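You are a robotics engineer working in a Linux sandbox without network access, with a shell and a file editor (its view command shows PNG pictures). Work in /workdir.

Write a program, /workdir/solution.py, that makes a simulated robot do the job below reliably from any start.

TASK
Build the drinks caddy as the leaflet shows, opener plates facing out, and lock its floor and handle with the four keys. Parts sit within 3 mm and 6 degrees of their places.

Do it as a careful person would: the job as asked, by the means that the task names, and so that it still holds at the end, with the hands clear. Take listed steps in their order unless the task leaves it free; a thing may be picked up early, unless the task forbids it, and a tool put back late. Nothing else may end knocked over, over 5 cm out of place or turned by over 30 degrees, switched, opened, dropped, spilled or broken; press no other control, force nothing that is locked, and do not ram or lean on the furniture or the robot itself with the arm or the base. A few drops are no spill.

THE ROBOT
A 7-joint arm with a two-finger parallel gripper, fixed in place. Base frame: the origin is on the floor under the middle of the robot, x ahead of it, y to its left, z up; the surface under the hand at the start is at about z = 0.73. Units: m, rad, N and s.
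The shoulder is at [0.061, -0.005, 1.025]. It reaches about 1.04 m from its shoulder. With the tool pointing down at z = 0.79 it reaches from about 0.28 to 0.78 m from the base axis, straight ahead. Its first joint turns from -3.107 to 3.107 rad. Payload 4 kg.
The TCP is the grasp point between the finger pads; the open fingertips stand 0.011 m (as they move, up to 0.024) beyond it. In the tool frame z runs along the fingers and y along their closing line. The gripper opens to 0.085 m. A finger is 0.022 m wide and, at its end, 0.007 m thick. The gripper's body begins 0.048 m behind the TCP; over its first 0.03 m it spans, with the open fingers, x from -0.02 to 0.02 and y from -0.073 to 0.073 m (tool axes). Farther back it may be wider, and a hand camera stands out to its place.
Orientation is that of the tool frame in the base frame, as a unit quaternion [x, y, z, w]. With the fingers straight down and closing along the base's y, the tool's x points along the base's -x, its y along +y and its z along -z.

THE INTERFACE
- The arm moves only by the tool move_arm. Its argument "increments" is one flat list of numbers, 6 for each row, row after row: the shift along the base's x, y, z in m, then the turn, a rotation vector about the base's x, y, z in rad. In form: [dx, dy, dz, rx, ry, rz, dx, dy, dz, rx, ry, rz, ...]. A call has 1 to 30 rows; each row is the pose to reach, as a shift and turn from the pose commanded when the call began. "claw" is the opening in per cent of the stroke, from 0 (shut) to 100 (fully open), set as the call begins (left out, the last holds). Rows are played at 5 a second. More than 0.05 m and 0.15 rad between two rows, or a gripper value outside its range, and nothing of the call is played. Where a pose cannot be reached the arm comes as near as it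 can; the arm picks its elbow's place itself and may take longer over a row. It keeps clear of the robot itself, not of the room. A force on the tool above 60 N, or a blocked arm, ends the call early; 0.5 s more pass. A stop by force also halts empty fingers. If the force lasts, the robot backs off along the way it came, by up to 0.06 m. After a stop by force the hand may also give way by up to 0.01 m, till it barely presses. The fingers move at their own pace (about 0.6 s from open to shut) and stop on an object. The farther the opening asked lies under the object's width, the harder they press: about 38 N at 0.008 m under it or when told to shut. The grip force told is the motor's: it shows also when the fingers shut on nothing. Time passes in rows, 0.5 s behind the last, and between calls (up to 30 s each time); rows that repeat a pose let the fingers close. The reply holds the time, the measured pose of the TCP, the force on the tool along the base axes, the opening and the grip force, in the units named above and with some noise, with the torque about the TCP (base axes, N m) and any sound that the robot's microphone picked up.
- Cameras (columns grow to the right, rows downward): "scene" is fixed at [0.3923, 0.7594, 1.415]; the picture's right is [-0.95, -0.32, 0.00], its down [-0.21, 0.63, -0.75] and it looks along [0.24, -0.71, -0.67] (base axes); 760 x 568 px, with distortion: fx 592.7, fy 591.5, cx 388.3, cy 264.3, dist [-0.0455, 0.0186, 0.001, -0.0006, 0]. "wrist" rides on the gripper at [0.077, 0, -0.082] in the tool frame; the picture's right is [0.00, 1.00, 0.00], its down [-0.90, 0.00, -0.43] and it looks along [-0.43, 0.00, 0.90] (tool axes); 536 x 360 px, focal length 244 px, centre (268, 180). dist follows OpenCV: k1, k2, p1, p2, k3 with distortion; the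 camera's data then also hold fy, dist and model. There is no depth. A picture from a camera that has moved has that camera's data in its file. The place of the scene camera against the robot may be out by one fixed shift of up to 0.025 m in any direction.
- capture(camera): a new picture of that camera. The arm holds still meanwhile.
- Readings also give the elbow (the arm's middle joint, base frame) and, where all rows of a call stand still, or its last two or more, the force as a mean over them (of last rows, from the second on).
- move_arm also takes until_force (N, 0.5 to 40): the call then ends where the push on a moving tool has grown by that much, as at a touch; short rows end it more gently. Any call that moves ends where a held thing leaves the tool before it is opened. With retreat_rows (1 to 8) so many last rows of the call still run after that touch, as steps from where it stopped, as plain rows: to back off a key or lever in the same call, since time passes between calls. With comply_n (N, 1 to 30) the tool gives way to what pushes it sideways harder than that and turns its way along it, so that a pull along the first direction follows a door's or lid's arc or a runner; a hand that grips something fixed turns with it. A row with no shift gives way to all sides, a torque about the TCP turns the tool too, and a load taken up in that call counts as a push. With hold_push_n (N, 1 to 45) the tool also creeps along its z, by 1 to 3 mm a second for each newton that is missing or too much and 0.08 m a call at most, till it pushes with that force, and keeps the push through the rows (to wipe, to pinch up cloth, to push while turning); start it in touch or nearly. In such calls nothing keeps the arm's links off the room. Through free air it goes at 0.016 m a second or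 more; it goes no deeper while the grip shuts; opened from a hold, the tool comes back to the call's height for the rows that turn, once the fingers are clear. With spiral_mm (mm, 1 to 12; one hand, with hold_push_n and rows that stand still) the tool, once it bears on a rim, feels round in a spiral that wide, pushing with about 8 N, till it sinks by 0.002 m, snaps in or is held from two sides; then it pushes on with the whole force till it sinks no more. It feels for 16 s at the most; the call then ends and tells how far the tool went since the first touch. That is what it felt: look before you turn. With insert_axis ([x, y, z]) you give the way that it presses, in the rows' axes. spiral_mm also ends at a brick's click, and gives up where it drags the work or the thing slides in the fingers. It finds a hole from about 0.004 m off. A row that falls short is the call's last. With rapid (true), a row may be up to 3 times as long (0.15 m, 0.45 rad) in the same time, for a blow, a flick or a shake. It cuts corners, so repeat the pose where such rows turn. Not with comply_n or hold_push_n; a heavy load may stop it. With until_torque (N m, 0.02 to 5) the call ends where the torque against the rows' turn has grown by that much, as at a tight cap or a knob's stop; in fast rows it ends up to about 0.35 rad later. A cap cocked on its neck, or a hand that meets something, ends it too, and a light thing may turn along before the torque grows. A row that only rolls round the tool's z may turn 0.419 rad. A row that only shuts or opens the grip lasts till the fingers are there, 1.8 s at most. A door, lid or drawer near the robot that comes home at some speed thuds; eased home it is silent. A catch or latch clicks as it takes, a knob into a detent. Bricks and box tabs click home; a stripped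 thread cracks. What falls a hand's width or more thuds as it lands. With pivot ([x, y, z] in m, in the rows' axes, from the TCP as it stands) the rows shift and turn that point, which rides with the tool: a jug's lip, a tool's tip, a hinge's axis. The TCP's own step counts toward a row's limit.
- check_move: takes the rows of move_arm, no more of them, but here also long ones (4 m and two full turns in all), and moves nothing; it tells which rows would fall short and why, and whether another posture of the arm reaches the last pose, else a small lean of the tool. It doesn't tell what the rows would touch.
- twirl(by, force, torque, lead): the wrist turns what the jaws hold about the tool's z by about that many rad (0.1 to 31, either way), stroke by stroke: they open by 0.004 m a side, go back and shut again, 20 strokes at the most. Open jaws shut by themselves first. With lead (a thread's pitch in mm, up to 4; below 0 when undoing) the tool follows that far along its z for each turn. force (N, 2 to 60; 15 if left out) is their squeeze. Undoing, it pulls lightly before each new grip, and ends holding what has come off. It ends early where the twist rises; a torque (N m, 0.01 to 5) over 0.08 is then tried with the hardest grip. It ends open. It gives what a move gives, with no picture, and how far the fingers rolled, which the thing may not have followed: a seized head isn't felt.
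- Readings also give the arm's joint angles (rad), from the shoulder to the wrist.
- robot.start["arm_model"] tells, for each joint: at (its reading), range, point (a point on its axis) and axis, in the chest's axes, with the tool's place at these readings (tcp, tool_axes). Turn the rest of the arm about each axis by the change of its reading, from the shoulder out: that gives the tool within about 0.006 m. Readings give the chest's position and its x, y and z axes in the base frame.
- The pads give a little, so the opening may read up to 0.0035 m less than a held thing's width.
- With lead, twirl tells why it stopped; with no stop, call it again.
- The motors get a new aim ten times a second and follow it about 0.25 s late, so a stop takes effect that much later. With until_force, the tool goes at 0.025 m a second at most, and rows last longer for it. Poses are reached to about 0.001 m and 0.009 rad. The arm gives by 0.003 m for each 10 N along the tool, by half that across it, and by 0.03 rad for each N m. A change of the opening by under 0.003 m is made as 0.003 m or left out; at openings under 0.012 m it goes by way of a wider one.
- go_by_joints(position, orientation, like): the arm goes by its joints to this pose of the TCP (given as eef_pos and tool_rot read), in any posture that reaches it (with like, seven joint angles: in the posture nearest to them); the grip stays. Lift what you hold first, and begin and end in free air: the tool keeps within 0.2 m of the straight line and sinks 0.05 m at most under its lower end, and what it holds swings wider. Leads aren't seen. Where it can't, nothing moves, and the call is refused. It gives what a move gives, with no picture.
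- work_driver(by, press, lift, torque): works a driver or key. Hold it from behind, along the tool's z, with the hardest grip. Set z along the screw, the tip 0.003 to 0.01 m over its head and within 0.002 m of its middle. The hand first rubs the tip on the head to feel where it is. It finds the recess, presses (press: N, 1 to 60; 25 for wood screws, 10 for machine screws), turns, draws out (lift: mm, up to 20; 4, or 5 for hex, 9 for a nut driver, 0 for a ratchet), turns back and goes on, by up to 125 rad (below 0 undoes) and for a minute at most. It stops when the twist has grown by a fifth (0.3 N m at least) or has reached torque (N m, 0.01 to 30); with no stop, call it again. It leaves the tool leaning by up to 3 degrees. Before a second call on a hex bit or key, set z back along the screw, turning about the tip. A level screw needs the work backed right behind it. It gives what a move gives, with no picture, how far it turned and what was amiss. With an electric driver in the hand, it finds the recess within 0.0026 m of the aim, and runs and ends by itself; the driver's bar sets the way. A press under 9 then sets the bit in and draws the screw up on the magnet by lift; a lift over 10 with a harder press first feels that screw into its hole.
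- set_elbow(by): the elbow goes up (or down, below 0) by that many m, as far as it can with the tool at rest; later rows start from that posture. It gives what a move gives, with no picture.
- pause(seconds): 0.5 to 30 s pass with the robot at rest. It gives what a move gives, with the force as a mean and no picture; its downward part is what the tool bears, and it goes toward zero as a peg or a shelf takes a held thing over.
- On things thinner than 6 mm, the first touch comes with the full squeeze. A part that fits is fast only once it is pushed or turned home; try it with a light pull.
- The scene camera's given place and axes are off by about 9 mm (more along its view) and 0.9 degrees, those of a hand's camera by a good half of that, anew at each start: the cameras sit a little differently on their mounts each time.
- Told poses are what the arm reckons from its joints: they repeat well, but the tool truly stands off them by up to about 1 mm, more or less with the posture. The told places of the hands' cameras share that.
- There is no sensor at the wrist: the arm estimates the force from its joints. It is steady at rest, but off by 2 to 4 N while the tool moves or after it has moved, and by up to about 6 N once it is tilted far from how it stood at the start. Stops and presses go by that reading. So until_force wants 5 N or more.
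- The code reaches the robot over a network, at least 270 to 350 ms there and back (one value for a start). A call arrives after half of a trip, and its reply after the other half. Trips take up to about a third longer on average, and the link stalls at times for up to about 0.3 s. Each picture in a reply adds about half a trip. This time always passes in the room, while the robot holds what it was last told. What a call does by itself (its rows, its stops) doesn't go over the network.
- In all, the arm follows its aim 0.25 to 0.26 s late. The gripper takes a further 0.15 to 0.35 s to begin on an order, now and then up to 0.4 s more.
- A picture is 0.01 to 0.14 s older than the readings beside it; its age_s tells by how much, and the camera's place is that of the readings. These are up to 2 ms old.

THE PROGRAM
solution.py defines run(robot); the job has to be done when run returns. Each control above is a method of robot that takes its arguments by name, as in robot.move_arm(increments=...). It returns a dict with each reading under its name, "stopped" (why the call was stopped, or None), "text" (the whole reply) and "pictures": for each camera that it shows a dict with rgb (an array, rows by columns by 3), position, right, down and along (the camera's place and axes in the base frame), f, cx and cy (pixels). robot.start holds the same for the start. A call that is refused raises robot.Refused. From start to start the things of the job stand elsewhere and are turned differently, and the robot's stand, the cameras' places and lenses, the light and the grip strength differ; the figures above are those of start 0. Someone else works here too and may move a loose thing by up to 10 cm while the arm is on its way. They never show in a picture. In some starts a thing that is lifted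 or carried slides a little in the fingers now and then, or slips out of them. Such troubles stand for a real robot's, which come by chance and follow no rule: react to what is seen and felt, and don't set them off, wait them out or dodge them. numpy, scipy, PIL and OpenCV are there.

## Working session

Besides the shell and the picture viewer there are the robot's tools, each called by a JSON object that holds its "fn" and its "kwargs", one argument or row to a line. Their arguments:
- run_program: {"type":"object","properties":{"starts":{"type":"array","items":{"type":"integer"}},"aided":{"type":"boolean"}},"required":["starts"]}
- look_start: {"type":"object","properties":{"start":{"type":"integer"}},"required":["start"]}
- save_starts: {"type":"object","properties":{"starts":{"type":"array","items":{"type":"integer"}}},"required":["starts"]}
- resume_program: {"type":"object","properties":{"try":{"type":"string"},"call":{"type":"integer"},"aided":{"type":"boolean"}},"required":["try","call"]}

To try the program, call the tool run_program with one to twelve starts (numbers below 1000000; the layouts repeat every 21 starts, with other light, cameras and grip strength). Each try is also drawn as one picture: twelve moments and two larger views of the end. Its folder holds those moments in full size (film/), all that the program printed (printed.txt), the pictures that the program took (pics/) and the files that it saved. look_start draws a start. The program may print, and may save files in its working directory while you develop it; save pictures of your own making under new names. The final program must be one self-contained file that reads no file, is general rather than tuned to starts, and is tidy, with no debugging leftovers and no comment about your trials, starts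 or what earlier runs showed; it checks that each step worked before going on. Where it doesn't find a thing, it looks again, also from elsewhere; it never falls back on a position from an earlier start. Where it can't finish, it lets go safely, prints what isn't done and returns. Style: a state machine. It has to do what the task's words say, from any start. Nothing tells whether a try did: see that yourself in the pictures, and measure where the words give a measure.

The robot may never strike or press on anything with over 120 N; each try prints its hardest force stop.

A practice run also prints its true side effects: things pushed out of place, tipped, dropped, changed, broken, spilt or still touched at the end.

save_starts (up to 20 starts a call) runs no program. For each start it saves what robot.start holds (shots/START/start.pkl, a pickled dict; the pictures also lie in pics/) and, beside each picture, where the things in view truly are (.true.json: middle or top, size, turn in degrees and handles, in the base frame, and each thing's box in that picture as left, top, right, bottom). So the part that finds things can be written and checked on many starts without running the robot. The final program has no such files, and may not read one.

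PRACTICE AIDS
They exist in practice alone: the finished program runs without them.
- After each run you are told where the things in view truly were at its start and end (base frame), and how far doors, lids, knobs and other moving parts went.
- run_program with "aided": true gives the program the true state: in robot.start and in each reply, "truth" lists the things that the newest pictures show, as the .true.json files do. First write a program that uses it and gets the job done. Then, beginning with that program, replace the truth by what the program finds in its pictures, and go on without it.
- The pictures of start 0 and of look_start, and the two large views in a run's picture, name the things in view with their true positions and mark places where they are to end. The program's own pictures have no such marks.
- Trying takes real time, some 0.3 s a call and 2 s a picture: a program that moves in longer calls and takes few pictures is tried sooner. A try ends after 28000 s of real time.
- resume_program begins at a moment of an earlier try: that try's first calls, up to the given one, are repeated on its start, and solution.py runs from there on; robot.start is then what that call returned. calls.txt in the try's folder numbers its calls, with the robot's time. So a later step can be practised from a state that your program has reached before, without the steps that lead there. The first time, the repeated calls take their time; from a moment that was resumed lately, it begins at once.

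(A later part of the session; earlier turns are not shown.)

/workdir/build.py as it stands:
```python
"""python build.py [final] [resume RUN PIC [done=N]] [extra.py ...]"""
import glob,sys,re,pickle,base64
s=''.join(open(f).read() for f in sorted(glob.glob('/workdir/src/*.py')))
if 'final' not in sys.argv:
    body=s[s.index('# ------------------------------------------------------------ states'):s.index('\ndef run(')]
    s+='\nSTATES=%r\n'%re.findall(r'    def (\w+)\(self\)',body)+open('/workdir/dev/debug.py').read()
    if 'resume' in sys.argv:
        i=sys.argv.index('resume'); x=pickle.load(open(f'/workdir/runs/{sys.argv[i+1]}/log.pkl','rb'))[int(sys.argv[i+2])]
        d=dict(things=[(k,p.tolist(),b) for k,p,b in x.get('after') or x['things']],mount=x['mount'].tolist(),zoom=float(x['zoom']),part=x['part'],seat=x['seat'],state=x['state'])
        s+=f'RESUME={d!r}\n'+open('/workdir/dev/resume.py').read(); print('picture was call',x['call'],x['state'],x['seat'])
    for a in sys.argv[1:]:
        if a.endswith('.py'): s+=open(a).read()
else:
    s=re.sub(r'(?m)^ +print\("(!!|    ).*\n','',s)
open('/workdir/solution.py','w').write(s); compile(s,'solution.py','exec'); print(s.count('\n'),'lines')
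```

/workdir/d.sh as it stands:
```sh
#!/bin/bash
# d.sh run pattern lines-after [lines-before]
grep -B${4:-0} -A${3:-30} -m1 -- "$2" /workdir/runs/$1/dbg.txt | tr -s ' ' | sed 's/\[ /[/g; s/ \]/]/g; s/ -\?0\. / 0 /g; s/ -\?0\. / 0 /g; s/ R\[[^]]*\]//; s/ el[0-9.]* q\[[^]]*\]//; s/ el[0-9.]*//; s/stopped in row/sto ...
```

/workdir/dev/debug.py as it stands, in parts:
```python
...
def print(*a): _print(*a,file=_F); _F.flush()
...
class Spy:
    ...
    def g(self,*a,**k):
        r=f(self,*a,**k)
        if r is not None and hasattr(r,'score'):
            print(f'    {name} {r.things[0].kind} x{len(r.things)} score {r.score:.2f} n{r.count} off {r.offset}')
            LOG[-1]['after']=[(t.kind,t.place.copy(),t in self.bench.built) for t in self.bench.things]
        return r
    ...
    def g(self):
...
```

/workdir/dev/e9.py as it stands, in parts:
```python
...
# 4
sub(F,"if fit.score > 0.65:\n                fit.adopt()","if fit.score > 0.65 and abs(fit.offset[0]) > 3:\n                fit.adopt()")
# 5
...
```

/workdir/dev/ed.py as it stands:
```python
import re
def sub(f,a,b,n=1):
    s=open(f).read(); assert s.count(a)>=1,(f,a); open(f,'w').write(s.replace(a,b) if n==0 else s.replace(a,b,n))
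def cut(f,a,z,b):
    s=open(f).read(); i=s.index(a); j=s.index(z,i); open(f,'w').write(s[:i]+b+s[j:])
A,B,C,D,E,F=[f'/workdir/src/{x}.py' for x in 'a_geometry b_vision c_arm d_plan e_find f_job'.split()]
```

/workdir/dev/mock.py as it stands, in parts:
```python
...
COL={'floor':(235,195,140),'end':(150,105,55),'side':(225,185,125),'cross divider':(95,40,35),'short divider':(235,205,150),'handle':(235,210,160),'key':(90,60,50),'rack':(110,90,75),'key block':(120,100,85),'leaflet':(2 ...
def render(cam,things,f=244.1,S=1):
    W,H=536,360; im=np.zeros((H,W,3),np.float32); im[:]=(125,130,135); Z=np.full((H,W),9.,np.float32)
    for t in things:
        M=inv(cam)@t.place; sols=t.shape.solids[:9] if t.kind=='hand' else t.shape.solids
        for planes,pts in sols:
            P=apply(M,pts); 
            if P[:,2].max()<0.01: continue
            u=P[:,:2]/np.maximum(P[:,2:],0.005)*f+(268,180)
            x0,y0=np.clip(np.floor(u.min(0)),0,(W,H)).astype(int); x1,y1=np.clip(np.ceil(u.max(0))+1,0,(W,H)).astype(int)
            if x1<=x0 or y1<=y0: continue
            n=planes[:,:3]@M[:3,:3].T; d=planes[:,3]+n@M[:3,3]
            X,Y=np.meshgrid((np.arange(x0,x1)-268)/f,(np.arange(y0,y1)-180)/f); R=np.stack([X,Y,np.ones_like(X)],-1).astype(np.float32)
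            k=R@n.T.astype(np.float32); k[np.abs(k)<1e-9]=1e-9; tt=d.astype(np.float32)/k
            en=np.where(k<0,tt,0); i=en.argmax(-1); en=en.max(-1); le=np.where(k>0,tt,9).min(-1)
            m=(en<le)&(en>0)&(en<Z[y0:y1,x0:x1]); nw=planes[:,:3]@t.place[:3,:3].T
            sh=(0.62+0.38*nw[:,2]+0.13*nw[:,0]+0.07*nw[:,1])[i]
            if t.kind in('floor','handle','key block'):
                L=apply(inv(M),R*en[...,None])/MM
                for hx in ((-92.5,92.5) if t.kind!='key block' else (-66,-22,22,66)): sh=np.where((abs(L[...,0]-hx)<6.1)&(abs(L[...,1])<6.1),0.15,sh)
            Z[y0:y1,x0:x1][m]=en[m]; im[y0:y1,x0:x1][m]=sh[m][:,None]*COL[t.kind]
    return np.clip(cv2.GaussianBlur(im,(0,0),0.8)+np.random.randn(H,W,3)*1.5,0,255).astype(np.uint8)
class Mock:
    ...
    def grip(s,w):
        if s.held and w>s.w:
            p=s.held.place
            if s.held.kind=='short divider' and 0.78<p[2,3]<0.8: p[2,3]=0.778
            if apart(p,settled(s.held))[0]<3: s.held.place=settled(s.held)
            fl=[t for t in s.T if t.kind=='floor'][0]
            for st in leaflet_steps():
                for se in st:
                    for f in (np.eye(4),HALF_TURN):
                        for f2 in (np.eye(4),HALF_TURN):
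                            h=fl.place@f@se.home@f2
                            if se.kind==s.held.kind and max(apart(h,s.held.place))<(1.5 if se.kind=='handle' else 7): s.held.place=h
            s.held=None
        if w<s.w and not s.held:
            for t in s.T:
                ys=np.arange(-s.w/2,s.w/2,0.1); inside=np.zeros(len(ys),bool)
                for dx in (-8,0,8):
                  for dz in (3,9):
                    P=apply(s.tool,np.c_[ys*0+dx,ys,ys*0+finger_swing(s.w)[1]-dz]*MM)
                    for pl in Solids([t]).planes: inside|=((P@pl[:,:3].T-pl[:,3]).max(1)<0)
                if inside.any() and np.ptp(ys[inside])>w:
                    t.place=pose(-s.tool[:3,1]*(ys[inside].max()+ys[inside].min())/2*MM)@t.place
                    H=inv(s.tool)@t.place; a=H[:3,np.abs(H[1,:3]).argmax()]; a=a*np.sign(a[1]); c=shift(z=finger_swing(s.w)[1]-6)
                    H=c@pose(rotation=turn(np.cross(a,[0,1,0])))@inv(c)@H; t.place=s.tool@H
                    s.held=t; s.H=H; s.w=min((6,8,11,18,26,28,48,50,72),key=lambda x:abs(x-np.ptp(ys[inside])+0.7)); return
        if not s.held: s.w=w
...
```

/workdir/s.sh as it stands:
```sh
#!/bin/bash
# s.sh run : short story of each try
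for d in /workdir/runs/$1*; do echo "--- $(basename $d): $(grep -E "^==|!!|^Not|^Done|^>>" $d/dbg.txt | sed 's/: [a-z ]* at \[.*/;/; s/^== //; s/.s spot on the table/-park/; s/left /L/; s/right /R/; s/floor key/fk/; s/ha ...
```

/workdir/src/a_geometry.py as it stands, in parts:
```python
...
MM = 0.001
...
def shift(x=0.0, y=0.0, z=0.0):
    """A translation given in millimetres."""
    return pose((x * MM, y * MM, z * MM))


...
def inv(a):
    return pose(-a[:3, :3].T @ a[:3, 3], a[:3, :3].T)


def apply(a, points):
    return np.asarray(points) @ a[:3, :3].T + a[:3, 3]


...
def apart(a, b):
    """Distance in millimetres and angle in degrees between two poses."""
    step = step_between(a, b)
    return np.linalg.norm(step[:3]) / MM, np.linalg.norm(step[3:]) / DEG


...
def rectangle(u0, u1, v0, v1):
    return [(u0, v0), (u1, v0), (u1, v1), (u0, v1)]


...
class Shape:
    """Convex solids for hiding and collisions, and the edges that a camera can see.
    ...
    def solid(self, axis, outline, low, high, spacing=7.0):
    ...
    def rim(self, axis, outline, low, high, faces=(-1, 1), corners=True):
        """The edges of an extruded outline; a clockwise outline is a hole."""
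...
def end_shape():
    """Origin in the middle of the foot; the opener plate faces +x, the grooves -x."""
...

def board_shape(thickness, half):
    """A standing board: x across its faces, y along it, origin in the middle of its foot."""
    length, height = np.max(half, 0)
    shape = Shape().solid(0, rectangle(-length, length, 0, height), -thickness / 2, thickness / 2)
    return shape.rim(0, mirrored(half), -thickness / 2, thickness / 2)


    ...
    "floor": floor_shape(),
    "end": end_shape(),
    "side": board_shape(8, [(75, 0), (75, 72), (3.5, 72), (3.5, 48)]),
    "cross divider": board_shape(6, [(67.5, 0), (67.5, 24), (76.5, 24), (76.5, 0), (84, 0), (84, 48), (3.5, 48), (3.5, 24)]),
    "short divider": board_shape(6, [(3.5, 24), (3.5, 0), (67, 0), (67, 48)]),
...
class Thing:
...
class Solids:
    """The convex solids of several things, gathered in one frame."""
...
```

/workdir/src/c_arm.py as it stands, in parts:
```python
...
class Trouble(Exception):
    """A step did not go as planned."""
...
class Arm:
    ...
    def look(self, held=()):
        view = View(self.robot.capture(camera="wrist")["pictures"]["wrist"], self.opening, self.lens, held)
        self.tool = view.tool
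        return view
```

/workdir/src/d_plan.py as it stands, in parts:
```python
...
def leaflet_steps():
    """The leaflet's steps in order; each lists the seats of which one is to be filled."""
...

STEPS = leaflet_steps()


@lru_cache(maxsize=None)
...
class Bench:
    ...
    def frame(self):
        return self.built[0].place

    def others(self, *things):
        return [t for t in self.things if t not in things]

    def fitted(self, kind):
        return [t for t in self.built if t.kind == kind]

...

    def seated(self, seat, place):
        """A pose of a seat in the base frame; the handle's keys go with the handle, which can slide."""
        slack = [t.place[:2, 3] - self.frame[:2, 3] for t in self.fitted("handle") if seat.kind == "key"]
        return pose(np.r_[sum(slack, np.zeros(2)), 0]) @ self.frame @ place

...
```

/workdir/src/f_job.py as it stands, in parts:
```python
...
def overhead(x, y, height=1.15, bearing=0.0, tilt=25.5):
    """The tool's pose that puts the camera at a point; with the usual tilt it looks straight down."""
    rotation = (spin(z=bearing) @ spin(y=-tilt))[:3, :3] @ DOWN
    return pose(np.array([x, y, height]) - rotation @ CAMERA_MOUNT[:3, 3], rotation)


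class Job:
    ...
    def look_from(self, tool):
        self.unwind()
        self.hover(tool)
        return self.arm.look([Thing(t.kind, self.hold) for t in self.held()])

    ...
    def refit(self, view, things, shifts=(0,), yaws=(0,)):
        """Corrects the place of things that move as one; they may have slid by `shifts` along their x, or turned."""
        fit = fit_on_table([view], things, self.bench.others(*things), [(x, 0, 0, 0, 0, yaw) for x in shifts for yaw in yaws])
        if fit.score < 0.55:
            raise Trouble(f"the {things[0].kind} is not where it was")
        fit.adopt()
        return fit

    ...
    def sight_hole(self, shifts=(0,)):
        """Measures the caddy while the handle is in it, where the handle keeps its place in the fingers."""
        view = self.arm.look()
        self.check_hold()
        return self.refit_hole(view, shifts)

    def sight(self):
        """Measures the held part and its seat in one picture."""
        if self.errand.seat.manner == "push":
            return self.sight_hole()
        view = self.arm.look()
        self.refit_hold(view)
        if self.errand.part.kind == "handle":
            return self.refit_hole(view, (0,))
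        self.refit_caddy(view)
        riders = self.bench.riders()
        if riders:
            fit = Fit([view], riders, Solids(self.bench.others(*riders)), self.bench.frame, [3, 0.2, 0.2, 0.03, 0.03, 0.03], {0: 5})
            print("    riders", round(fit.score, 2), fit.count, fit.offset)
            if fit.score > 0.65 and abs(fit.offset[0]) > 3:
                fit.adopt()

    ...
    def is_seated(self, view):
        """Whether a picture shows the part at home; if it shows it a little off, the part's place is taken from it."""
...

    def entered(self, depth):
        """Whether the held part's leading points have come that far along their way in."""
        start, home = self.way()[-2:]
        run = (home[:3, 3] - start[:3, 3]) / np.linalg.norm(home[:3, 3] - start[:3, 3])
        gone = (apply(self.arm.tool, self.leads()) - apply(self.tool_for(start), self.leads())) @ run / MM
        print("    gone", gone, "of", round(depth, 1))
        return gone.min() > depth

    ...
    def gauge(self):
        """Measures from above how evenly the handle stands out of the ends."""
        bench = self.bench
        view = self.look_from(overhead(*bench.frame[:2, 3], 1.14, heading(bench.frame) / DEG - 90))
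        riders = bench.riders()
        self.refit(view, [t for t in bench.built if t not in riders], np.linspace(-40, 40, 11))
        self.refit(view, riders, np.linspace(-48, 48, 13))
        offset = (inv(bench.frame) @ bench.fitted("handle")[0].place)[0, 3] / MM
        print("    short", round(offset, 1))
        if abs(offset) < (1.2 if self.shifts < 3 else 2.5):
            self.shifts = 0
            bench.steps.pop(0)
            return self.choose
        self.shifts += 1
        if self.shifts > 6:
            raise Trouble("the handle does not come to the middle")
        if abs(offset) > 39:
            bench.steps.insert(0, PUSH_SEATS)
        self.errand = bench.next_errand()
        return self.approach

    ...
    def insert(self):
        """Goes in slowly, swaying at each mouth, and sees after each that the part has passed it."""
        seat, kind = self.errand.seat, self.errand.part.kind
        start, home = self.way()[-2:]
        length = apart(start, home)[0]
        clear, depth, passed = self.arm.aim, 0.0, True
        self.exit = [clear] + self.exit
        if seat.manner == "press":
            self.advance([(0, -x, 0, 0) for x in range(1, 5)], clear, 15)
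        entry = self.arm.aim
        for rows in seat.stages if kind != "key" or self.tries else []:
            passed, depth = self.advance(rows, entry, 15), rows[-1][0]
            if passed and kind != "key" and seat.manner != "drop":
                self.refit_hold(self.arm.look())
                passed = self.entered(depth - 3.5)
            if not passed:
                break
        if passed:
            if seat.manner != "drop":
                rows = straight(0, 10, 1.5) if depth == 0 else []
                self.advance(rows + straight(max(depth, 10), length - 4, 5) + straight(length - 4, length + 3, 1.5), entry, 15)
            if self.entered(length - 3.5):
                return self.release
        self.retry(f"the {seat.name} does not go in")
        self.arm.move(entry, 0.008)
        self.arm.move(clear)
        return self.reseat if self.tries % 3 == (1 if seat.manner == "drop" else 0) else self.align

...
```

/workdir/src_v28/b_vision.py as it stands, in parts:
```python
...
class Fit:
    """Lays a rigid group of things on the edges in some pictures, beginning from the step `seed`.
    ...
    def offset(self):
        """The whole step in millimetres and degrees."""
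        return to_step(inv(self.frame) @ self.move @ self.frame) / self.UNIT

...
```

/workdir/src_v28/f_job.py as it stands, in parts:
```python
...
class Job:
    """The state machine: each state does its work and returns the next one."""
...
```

```bash
cd /workdir && W=130 ./d.sh 034_start318 "== right handle key" 190 | grep -v "slid?" | sed -n '/^check/,$p' | grep -v "^\[[0-9]*\] [0-9]*s m[0-9]* .*F\[[^]]*\] w[0-9.]* $" | tr '\n' ';' | cut -c1-3000; W=130 ./d.sh 034_start318 "short -4.1" 26
```

```text
check;[397] picture 92;refit floor x11 score 0.9 n591 off [-0.9 0.2 0.2 0.0 -0.0 0.0];seated 0.8 0.9 29 [-3.8 0.6 -3.3 1. 0.2 -0.5];choose;gauge;[401] picture 93;refit floor x9 score 0.9 n520 off [1.8 0.3 1.5 -0.0 0 0.0];refit handle x3 score 0.9 n184 off [0.0 0.2 -1.3 0 0 0.0];short -1.2;== handle's middle: handle at [0.574, 0.138, 0.904] merit 8.4 grip [-4.1 0 28.6] z [0.1 0 -0.9];[405] picture 94;refit floor x12 score 0.8 n898 off [0.7 -0.3 0.3 0 0.0 0.];take;centre_handle;choose;gauge;[415] picture 95;refit floor x9 score 0.9 n524 off [-0.8 0.4 1.4 -0.0 0 -0.1];refit handle x3 score 0.8 n184 off [0.5 0.3 -0.0 0 0 -0.3];short 1.7;== handle's middle: handle at [0.575, 0.141, 0.904] merit 8.4 grip [-4.1 0 28.6] z [0.1 0 -0.9];[419] picture 96;refit floor x12 score 0.8 n903 off [1.2 -0.1 0.7 -0.0 0.0 0.1];take;centre_handle;choose;gauge;[429] picture 97;refit floor x9 score 0.9 n493 off [-1.5 0.1 1.2 -0.0 -0.0 -0.1];refit handle x3 score 0.8 n178 off [-5.5 0.0 0.1 0 0 -0.1];short -4.1;== handle's middle: handle at [0.575, 0.135, 0.905] merit 8.4 grip [-4.1 0 28.6] z [0.1 0 -0.9];[433] picture 98;refit floor x12 score 0.8 n918 off [0.9 -0.2 -0.1 0 0 0.0];take;centre_handle;choose;gauge;[443] picture 99;refit floor x9 score 0.9 n503 off [0.5 0.1 -0.5 -0.0 0.0 -0.1];refit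 handle x3 score 0.7 n168 off [17.1 0.4 -0.2 0 0 -0.0];short 16.8;== handle's middle: handle at [0.575, 0.157, 0.905] merit 8.4 grip [-4.1 0 28.6] z [0.1 0 -0.9];[447] picture 100;refit floor x12 score 0.8 n814 off [-0.3 -0.0 0.0 -0.0 0.0 0.0];take;centre_handle;choose;gauge;[460] picture 101;refit floor x9 score 0.9 n484 off [-1.8 0.1 1.6 -0.0 -0.0 -0.0];refit handle x3 score 0.8 n193 off [-14.8 0.2 0.0 0 0 0.3];short -11.0;== handle's middle: handle at [0.575, 0.128, 0.906] merit 8.4 grip [-4.1 0 28.6] z [0.1 0 -0.9];[464] picture 102;refit floor x12 score 0.8 n919 off [-0.2 -0.2 0.6 0 0 0.0];take;centre_handle;choose;gauge;[475] picture 103;refit floor x9 score 0.9 n506 off [0.2 -0.0 1.6 -0.0 -0.0 -0.0];refit handle x3 score 0.8 n191 off [-0.7 0.2 -1.5 0 0 0.5];short -1.4;choose;inspect;[478] picture 104;[481] picture 105;seated [(np.float64(0.92), 82), (np.float64(0.93), 297), (np.float64(0.96), 290), (np.float64(0.86), 21), (np.float64(0.83), 21), ;Done: the caddy is built and locked.;cpu 60;
short -4.1
== handle's middle: handle at [0.575, 0.135, 0.905] merit 8.4 grip [-4.1 0 28.6] z [0.1 0 -0.9]
[430] 873s m1 [0. 0 0 0 0 0.] c45 -> [0.54, 0.1407, 1.0341] F[1.2, -0.1, -2.7] w38.0 
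[431] 877s m13 [34.6 -9.7 0.3 -12.3 12.0 88.7] -> [0.5753, 0.1305, 1.0342] F[1.6, 1.1, -1.9] w38.0 
[432] 878s m2 [-0.2 0.1 -61.3 -0.0 0 -0.0] -> [0.5748, 0.1309, 0.9733] F[1.0, 0.2, -1.8] w38.0 
[433] picture 98
refit floor x12 score 0.8 n918 off [0.9 -0.2 -0.1 0 0 0.0]
[434] 880s m1 [0.1 0.9 0.0 0 0 0.] -> [0.5746, 0.1324, 0.9734] F[1.8, 0.0, -1.3] w38.0 
take
[435] 882s m8 [0.1 0 -40. 0 0 0.] u12 -> [0.5753, 0.1317, 0.9334] F[1.8, 0.8, -1.5] w38.0 
[436] 884s m1 [0. 0 0 0 0 0.] c0 -> [0.5751, 0.1318, 0.9332] F[2.2, 1.2, -1.9] w26.0 
centre_handle
[437] 890s m28 [0.0 4. 0 0 0 0.] u12 -> [0.5753, 0.136, 0.9333] F[1.9, 0.9, -1.0] w26.0 
[438] 891s m1 [0. 0 0 0 0 0.] c41 -> [0.5754, 0.136, 0.9333] F[2.7, 1.1, -1.6] w34.8 
[439] 893s m4 [0. 0 40. 0 0 0.] -> [0.575, 0.1356, 0.9735] F[3.9, -0.7, -1.3] w34.8 
choose
gauge
[440] 894s m2 [-0.0 -0.2 61.0 0 0.0 0.0] -> [0.5742, 0.1357, 1.0342] F[2.2, 1.6, -2.5] w34.8 
[441] 896s m1 [0. 0 0 0 0 0.] c35 -> [0.5744, 0.1358, 1.0344] F[2.2, 1.4, -2.1] w29.9 
[442] 899s m13 [-34.8 4.5 0.0 12.2 -11.9 -88.8] -> [0.5403, 0.1402, 1.0344] F[2.1, 0.3, -1.2] w29.9 
[443] picture 99
refit floor x9 score 0.9 n503 off [0.5 0.1 -0.5 -0.0 0.0 -0.1]
refit handle x3 score 0.7 n168 off [17.1 0.4 -0.2 0 0 -0.0]
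short 16.8
== handle's middle: handle at [0.575, 0.157, 0.905] merit 8.4 grip [-4.1 0 28.6] z [0.1 0 -0.9]
[444] 903s m1 [0. 0 0 0 0 0.] c45 -> [0.5398, 0.14, 1.0348] F[1.7, 1.0, -2.1] w38.0 
[445] 906s m13 [34.8 13.0 0.3 -12.2 11.9 88.8] -> [0.5746, 0.1539, 1.0346] F[1.5, 1.0, -1.1] w38.0 
```

```bash
cd /workdir/dev && cat > e26.py <<'E'
from ed import *
# riders
sub(D,'''    def seated(self, seat, place):''','''    def home_riders(self):
        """Takes the handle and its keys to be in their very places; returns them."""
        for thing in self.riders():
            homes = [self.frame @ seat.home for seat, *_ in STEPS if seat.kind == thing.kind]
            thing.place = min(homes[thing.kind == "handle":], key=lambda home: apart(home, thing.place)[0])
        return self.riders()

    def seated(self, seat, place):''')
sub(F,'''        riders = bench.riders()
        self.refit(view, [t for t in bench.built if t not in riders], np.linspace(-40, 40, 11))
        self.refit(view, riders, np.linspace(-48, 48, 13))
''','''        self.refit(view, [t for t in bench.built if t not in bench.riders()], range(-40, 41, 8))
        riders = bench.home_riders()
        self.refit(view, riders, sorted(range(-48, 49, 8), key=abs)[:(13, 5, 1)[len(riders) - 1]])
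''')
sub(F,"if abs(offset) < (1.2 if self.shifts < 3 else 2.5):","if abs(offset) < (1.2 if self.shifts < 3 and len(riders) < 3 else 2.5):")
sub(F,"if fit.score > 0.65 and abs(fit.offset[0]) > 3:","if fit.score > 0.65:")
sub(F,'''            if self.entered(length - 3.5):
                return self.release''','''            if self.entered(length - (3.5 if kind == "key" else 6.5)):
                return self.release''')
# grooves
sub(A,'''def board_shape(''','''def groove_shape():
    """The top of an end's shoulder, with the mouth of a groove that opens toward -x."""
    outline = [(-9, -8), (9, -8), (9, 8), (-9, 8), (-9, 4.4), (-0.5, 4.4), (-0.5, -4.4), (-9, -4.4)]
    return Shape().solid(2, rectangle(-9, 9, -8, 8), -1, 0).rim(2, outline, -1, 0, (1,), False)


def board_shape(''')
sub(A,'''    "end": end_shape(),
''','''    "end": end_shape(),
    "groove": groove_shape(),
''')
sub(F,'''    def entered(self, depth):''','''    def is_wedged(self, view):
        """Whether a picture shows a side that rides on the lip of a groove."""
        part = self.errand.part
        side = Fit([view], [part], Solids(self.bench.others(part)), part.place, [2, 2, 0.5, 0.3, 1, 1.5], {0: 4, 5: 3})
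        for end in self.bench.fitted("end"):
            groove = Thing("groove", end.place @ shift(0, np.copysign(72, (inv(end.place) @ part.place)[1, 3]), 100))
            fit = Fit([view], [groove], Solids(self.bench.others(part, end)), groove.place, [3, 3, 0.3, 0.1, 0.1, 1], {0: 7, 1: 4})
            corners = apply(inv(fit.move @ groove.place) @ side.move @ part.place, np.array([(0, 75, 72), (0, -75, 72)]) * MM) / MM
            depth, aside, _ = min(corners, key=np.linalg.norm) + (9, 0, 0)
            print("    groove", round(side.score, 2), round(fit.score, 2), round(depth, 1), round(aside, 1))
            if min(side.score, fit.score) > 0.7 and depth < 1.5 and abs(aside) > 1.5:
                return True
        return False

    def entered(self, depth):''')
sub(F,'''        view = self.arm.look()
        if not self.is_seated(view) and not self.is_seated(self.look_from(overhead(*self.bench.frame[:2, 3], 1.1, 40))):
            raise Trouble(f"the {self.errand.seat.name} is not in its place")
''','''        view = self.arm.look()
        if not self.is_seated(view) and not self.is_seated(self.look_from(overhead(*self.bench.frame[:2, 3], 1.1, 40))):
            raise Trouble(f"the {self.errand.seat.name} is not in its place")
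        if self.errand.part.kind == "side" and self.is_wedged(view):
            raise Trouble(f"the {self.errand.seat.name} is not in its grooves")
''')
E
python e26.py; cd ..; grep -n "^RESTS\|^NEXT_REST\|def flips" -A12 src/a_geometry.py | head -70; cat dev/force.py; cat dev/resume.py
```

```text
252:RESTS = {kind: resting(kind) for kind in SHAPES}
253:RESTS.update({kind: resting(kind, spin(x=90), spin(y=90), spin(x=180)) for kind in BOARDS + ("key",)})
254:RESTS.update({"handle": resting("handle", spin(y=90), spin(x=90)), "end": resting("end", spin(y=90), spin(y=-90))})
255-# For each rest, the one that is a quarter turn nearer to upright.
256:NEXT_REST = {"key": (0, 0, 0, 2), "handle": (0, 0, 1), "end": (0, 0, 0), **{kind: (0, 0, 1, 1) for kind in BOARDS}}
257-HALF_TURN = spin(z=180)
258-
259-
260:def flips(kind):
261-    """The turns that leave a part the same."""
262-    return [np.eye(4)] + [HALF_TURN] * (kind not in ("end", "floor"))
263-
264-
265-def nearest_rest(thing):
266-    """The number of the rest that a thing is nearest to, and that rest's pose."""
267-    rests = [(k, rest @ flip) for k, rest in enumerate(RESTS[thing.kind]) for flip in flips(thing.kind)]
268-    return max(rests, key=lambda rest: rest[1][2, :3] @ thing.place[2, :3])
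269-
270-
271-def lean(thing, rest):
272-    """The angle in degrees by which a thing is tipped out of one of its rests."""

# ---- practice only: drop parts on purpose
import random
CHANCE={'end':0.45,'side':0.45,'cross divider':0.5,'short divider':0.5,'handle':0.4}
_sg=Spy.__getattr__
def _forced(s,n):
    f=_sg(s,n)
    if n!='move_arm': return f
    def g(**k):
        j=JOB[0]; D=s.__dict__
        if 'rng' not in D: D['rng']=random.Random(repr(s.start['joint angles'])); D['seen']=set(); D['when']=None
        if j is not None and j.bench.steps and j.bench.steps[0][0].manner=='push' and j.hold is None: print('>> practice over'); raise SystemExit
        if j is not None and j.hold is not None and j.dbg in('lift','carry') and j.errand.seat.manner!='park':
            if j.errand.seat.name not in D['seen']:
                D['seen'].add(j.errand.seat.name)
                D['when']=s.t+D['rng'].uniform(1,7) if D['rng'].random()<CHANCE.get(j.errand.part.kind,0) else None
            rows=len(k['increments'])//6
            if D['when'] is not None and D['when']<=s.t+0.4+0.2*rows:
                f(increments=k['increments'][:6*int(np.clip((D['when']-s.t-0.4)/0.2,1,rows))]); D['when']=None
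                f(increments=[0.]*6,claw=(j.errand.grip.width+8)/0.852); print('!! DROPPED',j.errand.part.kind)
                return dict(f(increments=[0.]*6,claw=0),stopped='dropped')
        else: D['when']=None
        return f(**k)
    return g
Spy.__getattr__=_forced
_rec=Job.recover
def _recover(self):
    t=str(self.last_trouble); self.same=getattr(self,'same',0)+1 if t==getattr(self,'prev',None) and 'dropped' not in t else 0; self.prev=t
    if self.same>=1 and ('no way' in t or 'seen' in t) or self.same>=2: print('>> stuck:',t); raise SystemExit
    return _rec(self)
Job.recover=_recover
def _resume(self):
    """resume just after a check or leave picture"""
    JOB[0]=self; R=RESUME; b=self.bench
    LOG.extend([dict(picture=dict(rgb=np.zeros((2,2,3),np.uint8)))]*9)
    b.things=[Thing(k,np.array(p)) for k,p,_ in R['things']]
    b.built=[t for t,x in zip(b.things,R['things']) if x[2]]
    b.ground=Ground()
    self.arm.lens.mount=np.array(R['mount']); self.arm.lens.zoom=R['zoom']
    if R['state']=='check':
        if b.things[R['part']] not in b.built: b.built.append(b.things[R['part']])
        while b.steps.pop(0)[0].name!=R['seat']: pass
    return self.choose
Job.survey=_resume
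```

```bash
cd /workdir/dev && cat > e27.py <<'E'
from ed import *
sub(D,'''            homes = [self.frame @ seat.home for seat, *_ in STEPS if seat.kind == thing.kind]
            thing.place = min(homes[thing.kind == "handle":], key=lambda home: apart(home, thing.place)[0])
''','''            homes = [self.frame @ seat.home for seat in RIDER_SEATS if seat.kind == thing.kind]
            thing.place = min(homes, key=lambda home: apart(home, thing.place)[0])
''')
sub(D,'''STEPS = leaflet_steps()
''','''STEPS = leaflet_steps()
RIDER_SEATS = [seat for seat, in STEPS[-4:]]
''')
E
python e27.py; cat > force2.py <<'E'

# ---- practice only: call a seated side wedged once
_w=Job.is_wedged
def _wedged(self,view):
    import random
    r=_w(self,view); g=random.Random(repr(self.arm.robot.start['joint angles'])+self.errand.seat.name)
    if not getattr(self,'faked',0) and g.random()<0.15: self.faked=1; print('!! FAKED wedge'); return True
    return r
Job.is_wedged=_wedged
E
cd .. && python build.py dev/force2.py && cd dev && (OMP_NUM_THREADS=1 timeout 280 python mock.py 0 2>&1 | tail -5 & OMP_NUM_THREADS=1 timeout 280 python mock.py 5 2>&1 | tail -5; wait); cd ..; ./s.sh mock0; ./s.sh mock5; tail -12 dev/mock.py
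```

```text
2402 lines
               ~~~~~~~^^^^^^^^
TypeError: settled() missing 1 required positional argument: 'level'


mock 5 48 calls 25 s
               ~~~~~~~^^^^^^^^
TypeError: settled() missing 1 required positional argument: 'level'


mock 0 49 calls 25 s
--- mock0: handle-park;  12 !! CRASH Traceback (most recent call last): 
--- mock5: handle-park;  12 !! CRASH Traceback (most recent call last): 
                s.held.place=p
            s.tool=new
        return s.reply()
    def capture(s,camera):
        cam=s.tool@CAMERA_MOUNT; s.n+=1
        rgb=render(cam@from_step(np.array([2,-3,4,.2,-.3,.2])*Fit.UNIT),s.T+[Thing('hand',s.tool,hand_shape(s.w))])
        return dict(truth=s.truth(),pictures={'wrist':dict(rgb=rgb,position=cam[:3,3],right=cam[:3,0],down=cam[:3,1],along=cam[:3,2],f=244.1,cx=268,cy=180)})
def play(start,events=None):
    d=f'/workdir/runs/mock{start}'; os.makedirs(d,exist_ok=True); os.chdir(d)
    g={}; exec(compile(open('/workdir/solution.py').read(),'solution.py','exec'),g); m=Mock(start,events); g['run'](m); return m
if __name__=='__main__':
    for a in sys.argv[1:]: t0=time.time(); m=play(int(a)); print('mock',a,m.n,'calls',round(time.time()-t0),'s')
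```

```bash
cd /workdir/dev && sed -i 's/settled(s.held)/settled(s.held,TABLE)/g' mock.py && (OMP_NUM_THREADS=1 timeout 280 python mock.py 0 2>&1 | tail -3 & OMP_NUM_THREADS=1 timeout 280 python mock.py 5 2>&1 | tail -3; wait); cd ..; ./s.sh mock0; ./s.sh mock5
```

```text
Not done, because there is no way to bring the left end to its place. Still to be put in: left end, right end, left floor key, right floor key, far side, near side, cross divider, short divider, handle's first end, handle, left handle key, right handle key.

mock 5 216 calls 45 s
Not done, because there is no way to bring the right end to its place. Still to be put in: right end, left floor key, right floor key, far side, near side, cross divider, short divider, handle's first end, handle, left handle key, right handle key.

mock 0 222 calls 47 s
--- mock0: handle-park; key-park; floor's site; Lend;  10 !! choose : there is no way to bring Rend to its place Not done, because there is no way to bring Rend to its place. Still to be put in: right end, Lfk, right floor key, far side, near side, cross, short divider, h1, handle, left hk, right handle key. 
--- mock5: handle-park;  2 key-park; floor's site;  10 !! choose : there is no way to bring Lend to its place Not done, because there is no way to bring Lend to its place. Still to be put in: left end, Rend, left fk, right floor key, far side, near side, cross, short divider, h1, handle, left hk, right handle key. 
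```

```bash
cd /workdir/dev && python - <<'E'
from ed import *
sub('mock.py',"sh[m][:,None]*COL[t.kind]","sh[m][:,None]*((120,125,130) if t.kind=='end' and planes is sols[2][0] else COL[t.kind])")
E
(OMP_NUM_THREADS=1 timeout 280 python mock.py 0 2>&1 | tail -3 & OMP_NUM_THREADS=1 timeout 280 python mock.py 5 2>&1 | tail -3; wait); cd ..; ./s.sh mock0; ./s.sh mock5
```

```text
Done: the caddy is built and locked.

mock 5 403 calls 51 s
--- mock0: handle-park; key-park; floor's site; Lend; Rend; Lfk; Rfk; far side; near side; cross; short; !! retry short keeps sliding in fingers !! check : short is not in its place  7 !! choose : there is no way to stand fallen short up 
--- mock5: handle-park;  2 key-park; floor's site; Lend; Rend; Lfk; Rfk; far side; near side; cross; short; h1; handle; Lhk; key-park; Rhk; Done: caddy is built and locked. 
```

```bash
cd /workdir && W=140 ./d.sh mock0 "== short divider" 62 | grep -v picture
```

```text
== short divider: short divider at [0.628, -0.231, 0.738] merit 7.7 grip [0. -16.1 60.1] z [-0. -0.1 -0.9]
[241] 268s m3 [-0.0 -0.0 120. 0.0 0.0 0.0] -> [0.6412, 0.1528, 0.9893] F[0, 0, 0] w15.0 
[242] 270s m1 [0. 0 0 0 0 0.] c28 -> [0.6412, 0.1528, 0.9893] F[0, 0, 0] w24.0 
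[243] 272s m9 [1.6 -391.0 0 3.3 14.6 -23.8] -> [0.6429, -0.2382, 0.9893] F[0, 0, 0] w24.0 
[244] 273s m4 [-0. 0 -151.1 0 -0.0 -0.0] -> [0.6429, -0.2382, 0.8381] F[0, 0, 0] w24.0 
refit short divider x1 score 0.9 n136 off [0.2 0.2 -0.0 0 0 -0.0]
take
[246] 274s m8 [0. 0 -40. 0 0 0.] u12 -> [0.6429, -0.2382, 0.7981] F[0, 0, 0] w24.0 
[247] 276s m1 [0. 0 0 0 0 0.] c0 -> [0.6429, -0.2382, 0.7981] F[0, 0, 0] w6.0 
lift
[248] 278s m3 [0. 0 35. 0 0 0.] -> [0.6429, -0.2382, 0.8331] F[0, 0, 0] w6.0 
carry
[249] 279s m7 [0. 0 208.9 0 0.0 0.0] -> [0.6429, -0.2382, 1.0421] F[0, 0, 0] w6.0 
[250] 280s m19 [-19.1 406.7 0 0.0 0.0 134.0] -> [0.6238, 0.1685, 1.0421] F[0, 0, 0] w6.0 
slid? 0.7 0.7 [-0.4 -0.0 1.4 -0.0 0.2 0.0]
refit_hold short divider x1 score 0.7 n82 off [-0.1 -0.0 -0.0 -0.0 0.0 0.0]
[252] 282s m5 [-0.0 0.1 -140.0 -0.0 -0.0 -0.] -> [0.6237, 0.1686, 0.9021] F[0, 0, 0] w6.0 
align
slid? 0.6 0.7 [-0.3 -0.1 0.8 0.0 8.4 0.0]
refit_hold short divider x1 score 0.7 n70 off [-0.3 -0.1 0.8 0.0 8.4 0.0]
refit floor x8 score 0.9 n739 off [0.1 0.0 0.3 0 -0.0 0.]
!! retry the short divider keeps sliding in the fingers
reseat
[254] 284s m5 [-0.0 0.0 140.0 0 0 -0.0] -> [0.6237, 0.1687, 1.0421] F[0, 0, 0] w6.0 
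[255] 285s m26 [72.7 -87.6 0.0 2.9 -12.1 168.7] -> [0.6965, 0.081, 1.0422] F[0, 0, 0] w6.0 
?? short divider is 7 mm off the model: [0.6928, 0.106, 0.9851] yaw -171.81063973593803 tilt 8
slid? 0.7 0.8 [1.7 -0.0 -0.7 0.0 -2.1 -0.0]
refit_hold short divider x1 score 0.7 n95 off [0.0 -0.0 0 0.0 0.0 -0.0]
[257] 286s m8 [72.0 9.5 -219.0 -0.0 0.0 -0.0] -> [0.7685, 0.0906, 0.8231] F[0, 0, 0] w6.0 
[258] 288s m30 [0. 0 -41.8 0 0 0.] u7 -> [0.7685, 0.0906, 0.7969] F[0, 0, 0] w6.0 force
[259] 290s m1 [0. 0 0 0 0 0.] c18 -> [0.7685, 0.0906, 0.7969] F[0, 0, 0] w15.0 
?? short divider is 12 mm off the model: [0.7649, 0.1155, 0.7399] yaw -171.84585904308057 tilt 8
refit short divider x1 score 0.7 n166 off [-0.0 -0.3 0.1 0 0 -0.2]
[261] 291s m2 [-0.2 2.6 -6.7 -8.4 -1.2 -0.2] -> [0.7682, 0.0932, 0.7902] F[0, 0, 0] w15.0 
[262] 292s m1 [0. 0 0 0 0 0.] c0 -> [0.7682, 0.0932, 0.7902] F[0, 0, 0] w6.0 
lift
[263] 294s m3 [0. 0 35. 0 0 -0.] -> [0.7682, 0.0932, 0.8252] F[0, 0, 0] w6.0 
carry
[264] 296s m8 [-71.0 -14.3 217.0 -0.0 0.0 0.] -> [0.6972, 0.0789, 1.0422] F[0, 0, 0] w6.0 
[265] 297s m26 [-73.3 89.5 0 -0.0 -0.0 -168.9] -> [0.6239, 0.1684, 1.0422] F[0, 0, 0] w6.0 
?? short divider is 12 mm off the model: [0.6312, 0.1471, 0.9919] yaw 18.949559022734384 tilt 8
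slid? 0.4 0.5 [0.4 -0.0 -1.4 0 -2.3 -0.0]
refit_hold short divider x1 score 0.5 n80 off [0.4 -0.0 -1.4 0 -2.3 -0.0]
[267] 298s m5 [0.3 -0.8 -141.5 2.2 0.7 -0.] -> [0.6242, 0.1675, 0.9006] F[0, 0, 0] w6.0 
align
?? short divider is 9 mm off the model: [0.6308, 0.1481, 0.8494] yaw 18.946227832333026 tilt 6
slid? 0.5 0.6 [1.3 0.0 -4.3 0 -2.0 -0.0]
refit_hold short divider x1 score 0.5 n72 off [0. -0.0 0 0 0 -0.0]
refit floor x8 score 0.9 n748 off [-0. -0.0 0.3 0 -0.0 0.0]
[269] 300s m3 [5.2 0.8 -11.9 0.0 -0.0 -20.0] -> [0.6294, 0.1683, 0.8886] F[0, 0, 0] w6.0 
insert
[270] 302s m30 [-2.1 0.0 -6.1 0 0 0.] u15 -> [0.6273, 0.1683, 0.8825] F[0, 0, 0] w6.0 
[271] 303s m22 [2.1 -0.0 -8.8 -0.0 0 0.] u15 -> [0.6295, 0.1683, 0.8736] F[0, 0, 0] w6.0 
[272] 304s m30 [1.9 0.6 -14.5 -0.0 0 0.] u15 -> [0.6314, 0.169, 0.8591] F[0, 0, 0] w6.0 
[273] 306s m23 [-1.9 -0.6 -4.4 0.0 0.0 0.0] u15 -> [0.6294, 0.1683, 0.8546] F[0, 0, 0] w6.0 
gone [34.0] of 27.5
```

```bash
cd /workdir && ls && ls runs | tail -5 && cat build.py && wc -l src/*.py
```

```text
build.py
d.sh
dev
pics
runs
s.sh
shots
solution.py
src
src_old1
src_v24
src_v28
start0
tab.py
mock16
mock3
mock4
mock5
mock9
"""python build.py [final] [resume RUN PIC [done=N]] [extra.py ...]"""
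import glob,sys,re,pickle,base64
s=''.join(open(f).read() for f in sorted(glob.glob('/workdir/src/*.py')))
if 'final' not in sys.argv:
    body=s[s.index('# ------------------------------------------------------------ states'):s.index('\ndef run(')]
    s+='\nSTATES=%r\n'%re.findall(r'    def (\w+)\(self\)',body)+open('/workdir/dev/debug.py').read()
    if 'resume' in sys.argv:
        i=sys.argv.index('resume'); x=pickle.load(open(f'/workdir/runs/{sys.argv[i+1]}/log.pkl','rb'))[int(sys.argv[i+2])]
        d=dict(things=[(k,p.tolist(),b) for k,p,b in x.get('after') or x['things']],mount=x['mount'].tolist(),zoom=float(x['zoom']),part=x['part'],seat=x['seat'],state=x['state'])
        s+=f'RESUME={d!r}\n'+open('/workdir/dev/resume.py').read(); print('picture was call',x['call'],x['state'],x['seat'])
    for a in sys.argv[1:]:
        if a.endswith('.py'): s+=open(a).read()
else:
    s=re.sub(r'(?m)^ +print\("(!!|    ).*\n','',s)
open('/workdir/solution.py','w').write(s); compile(s,'solution.py','exec'); print(s.count('\n'),'lines')
   390 src/a_geometry.py
   255 src/b_vision.py
   211 src/c_arm.py
   428 src/d_plan.py
   368 src/e_find.py
   650 src/f_job.py
  2302 total
```

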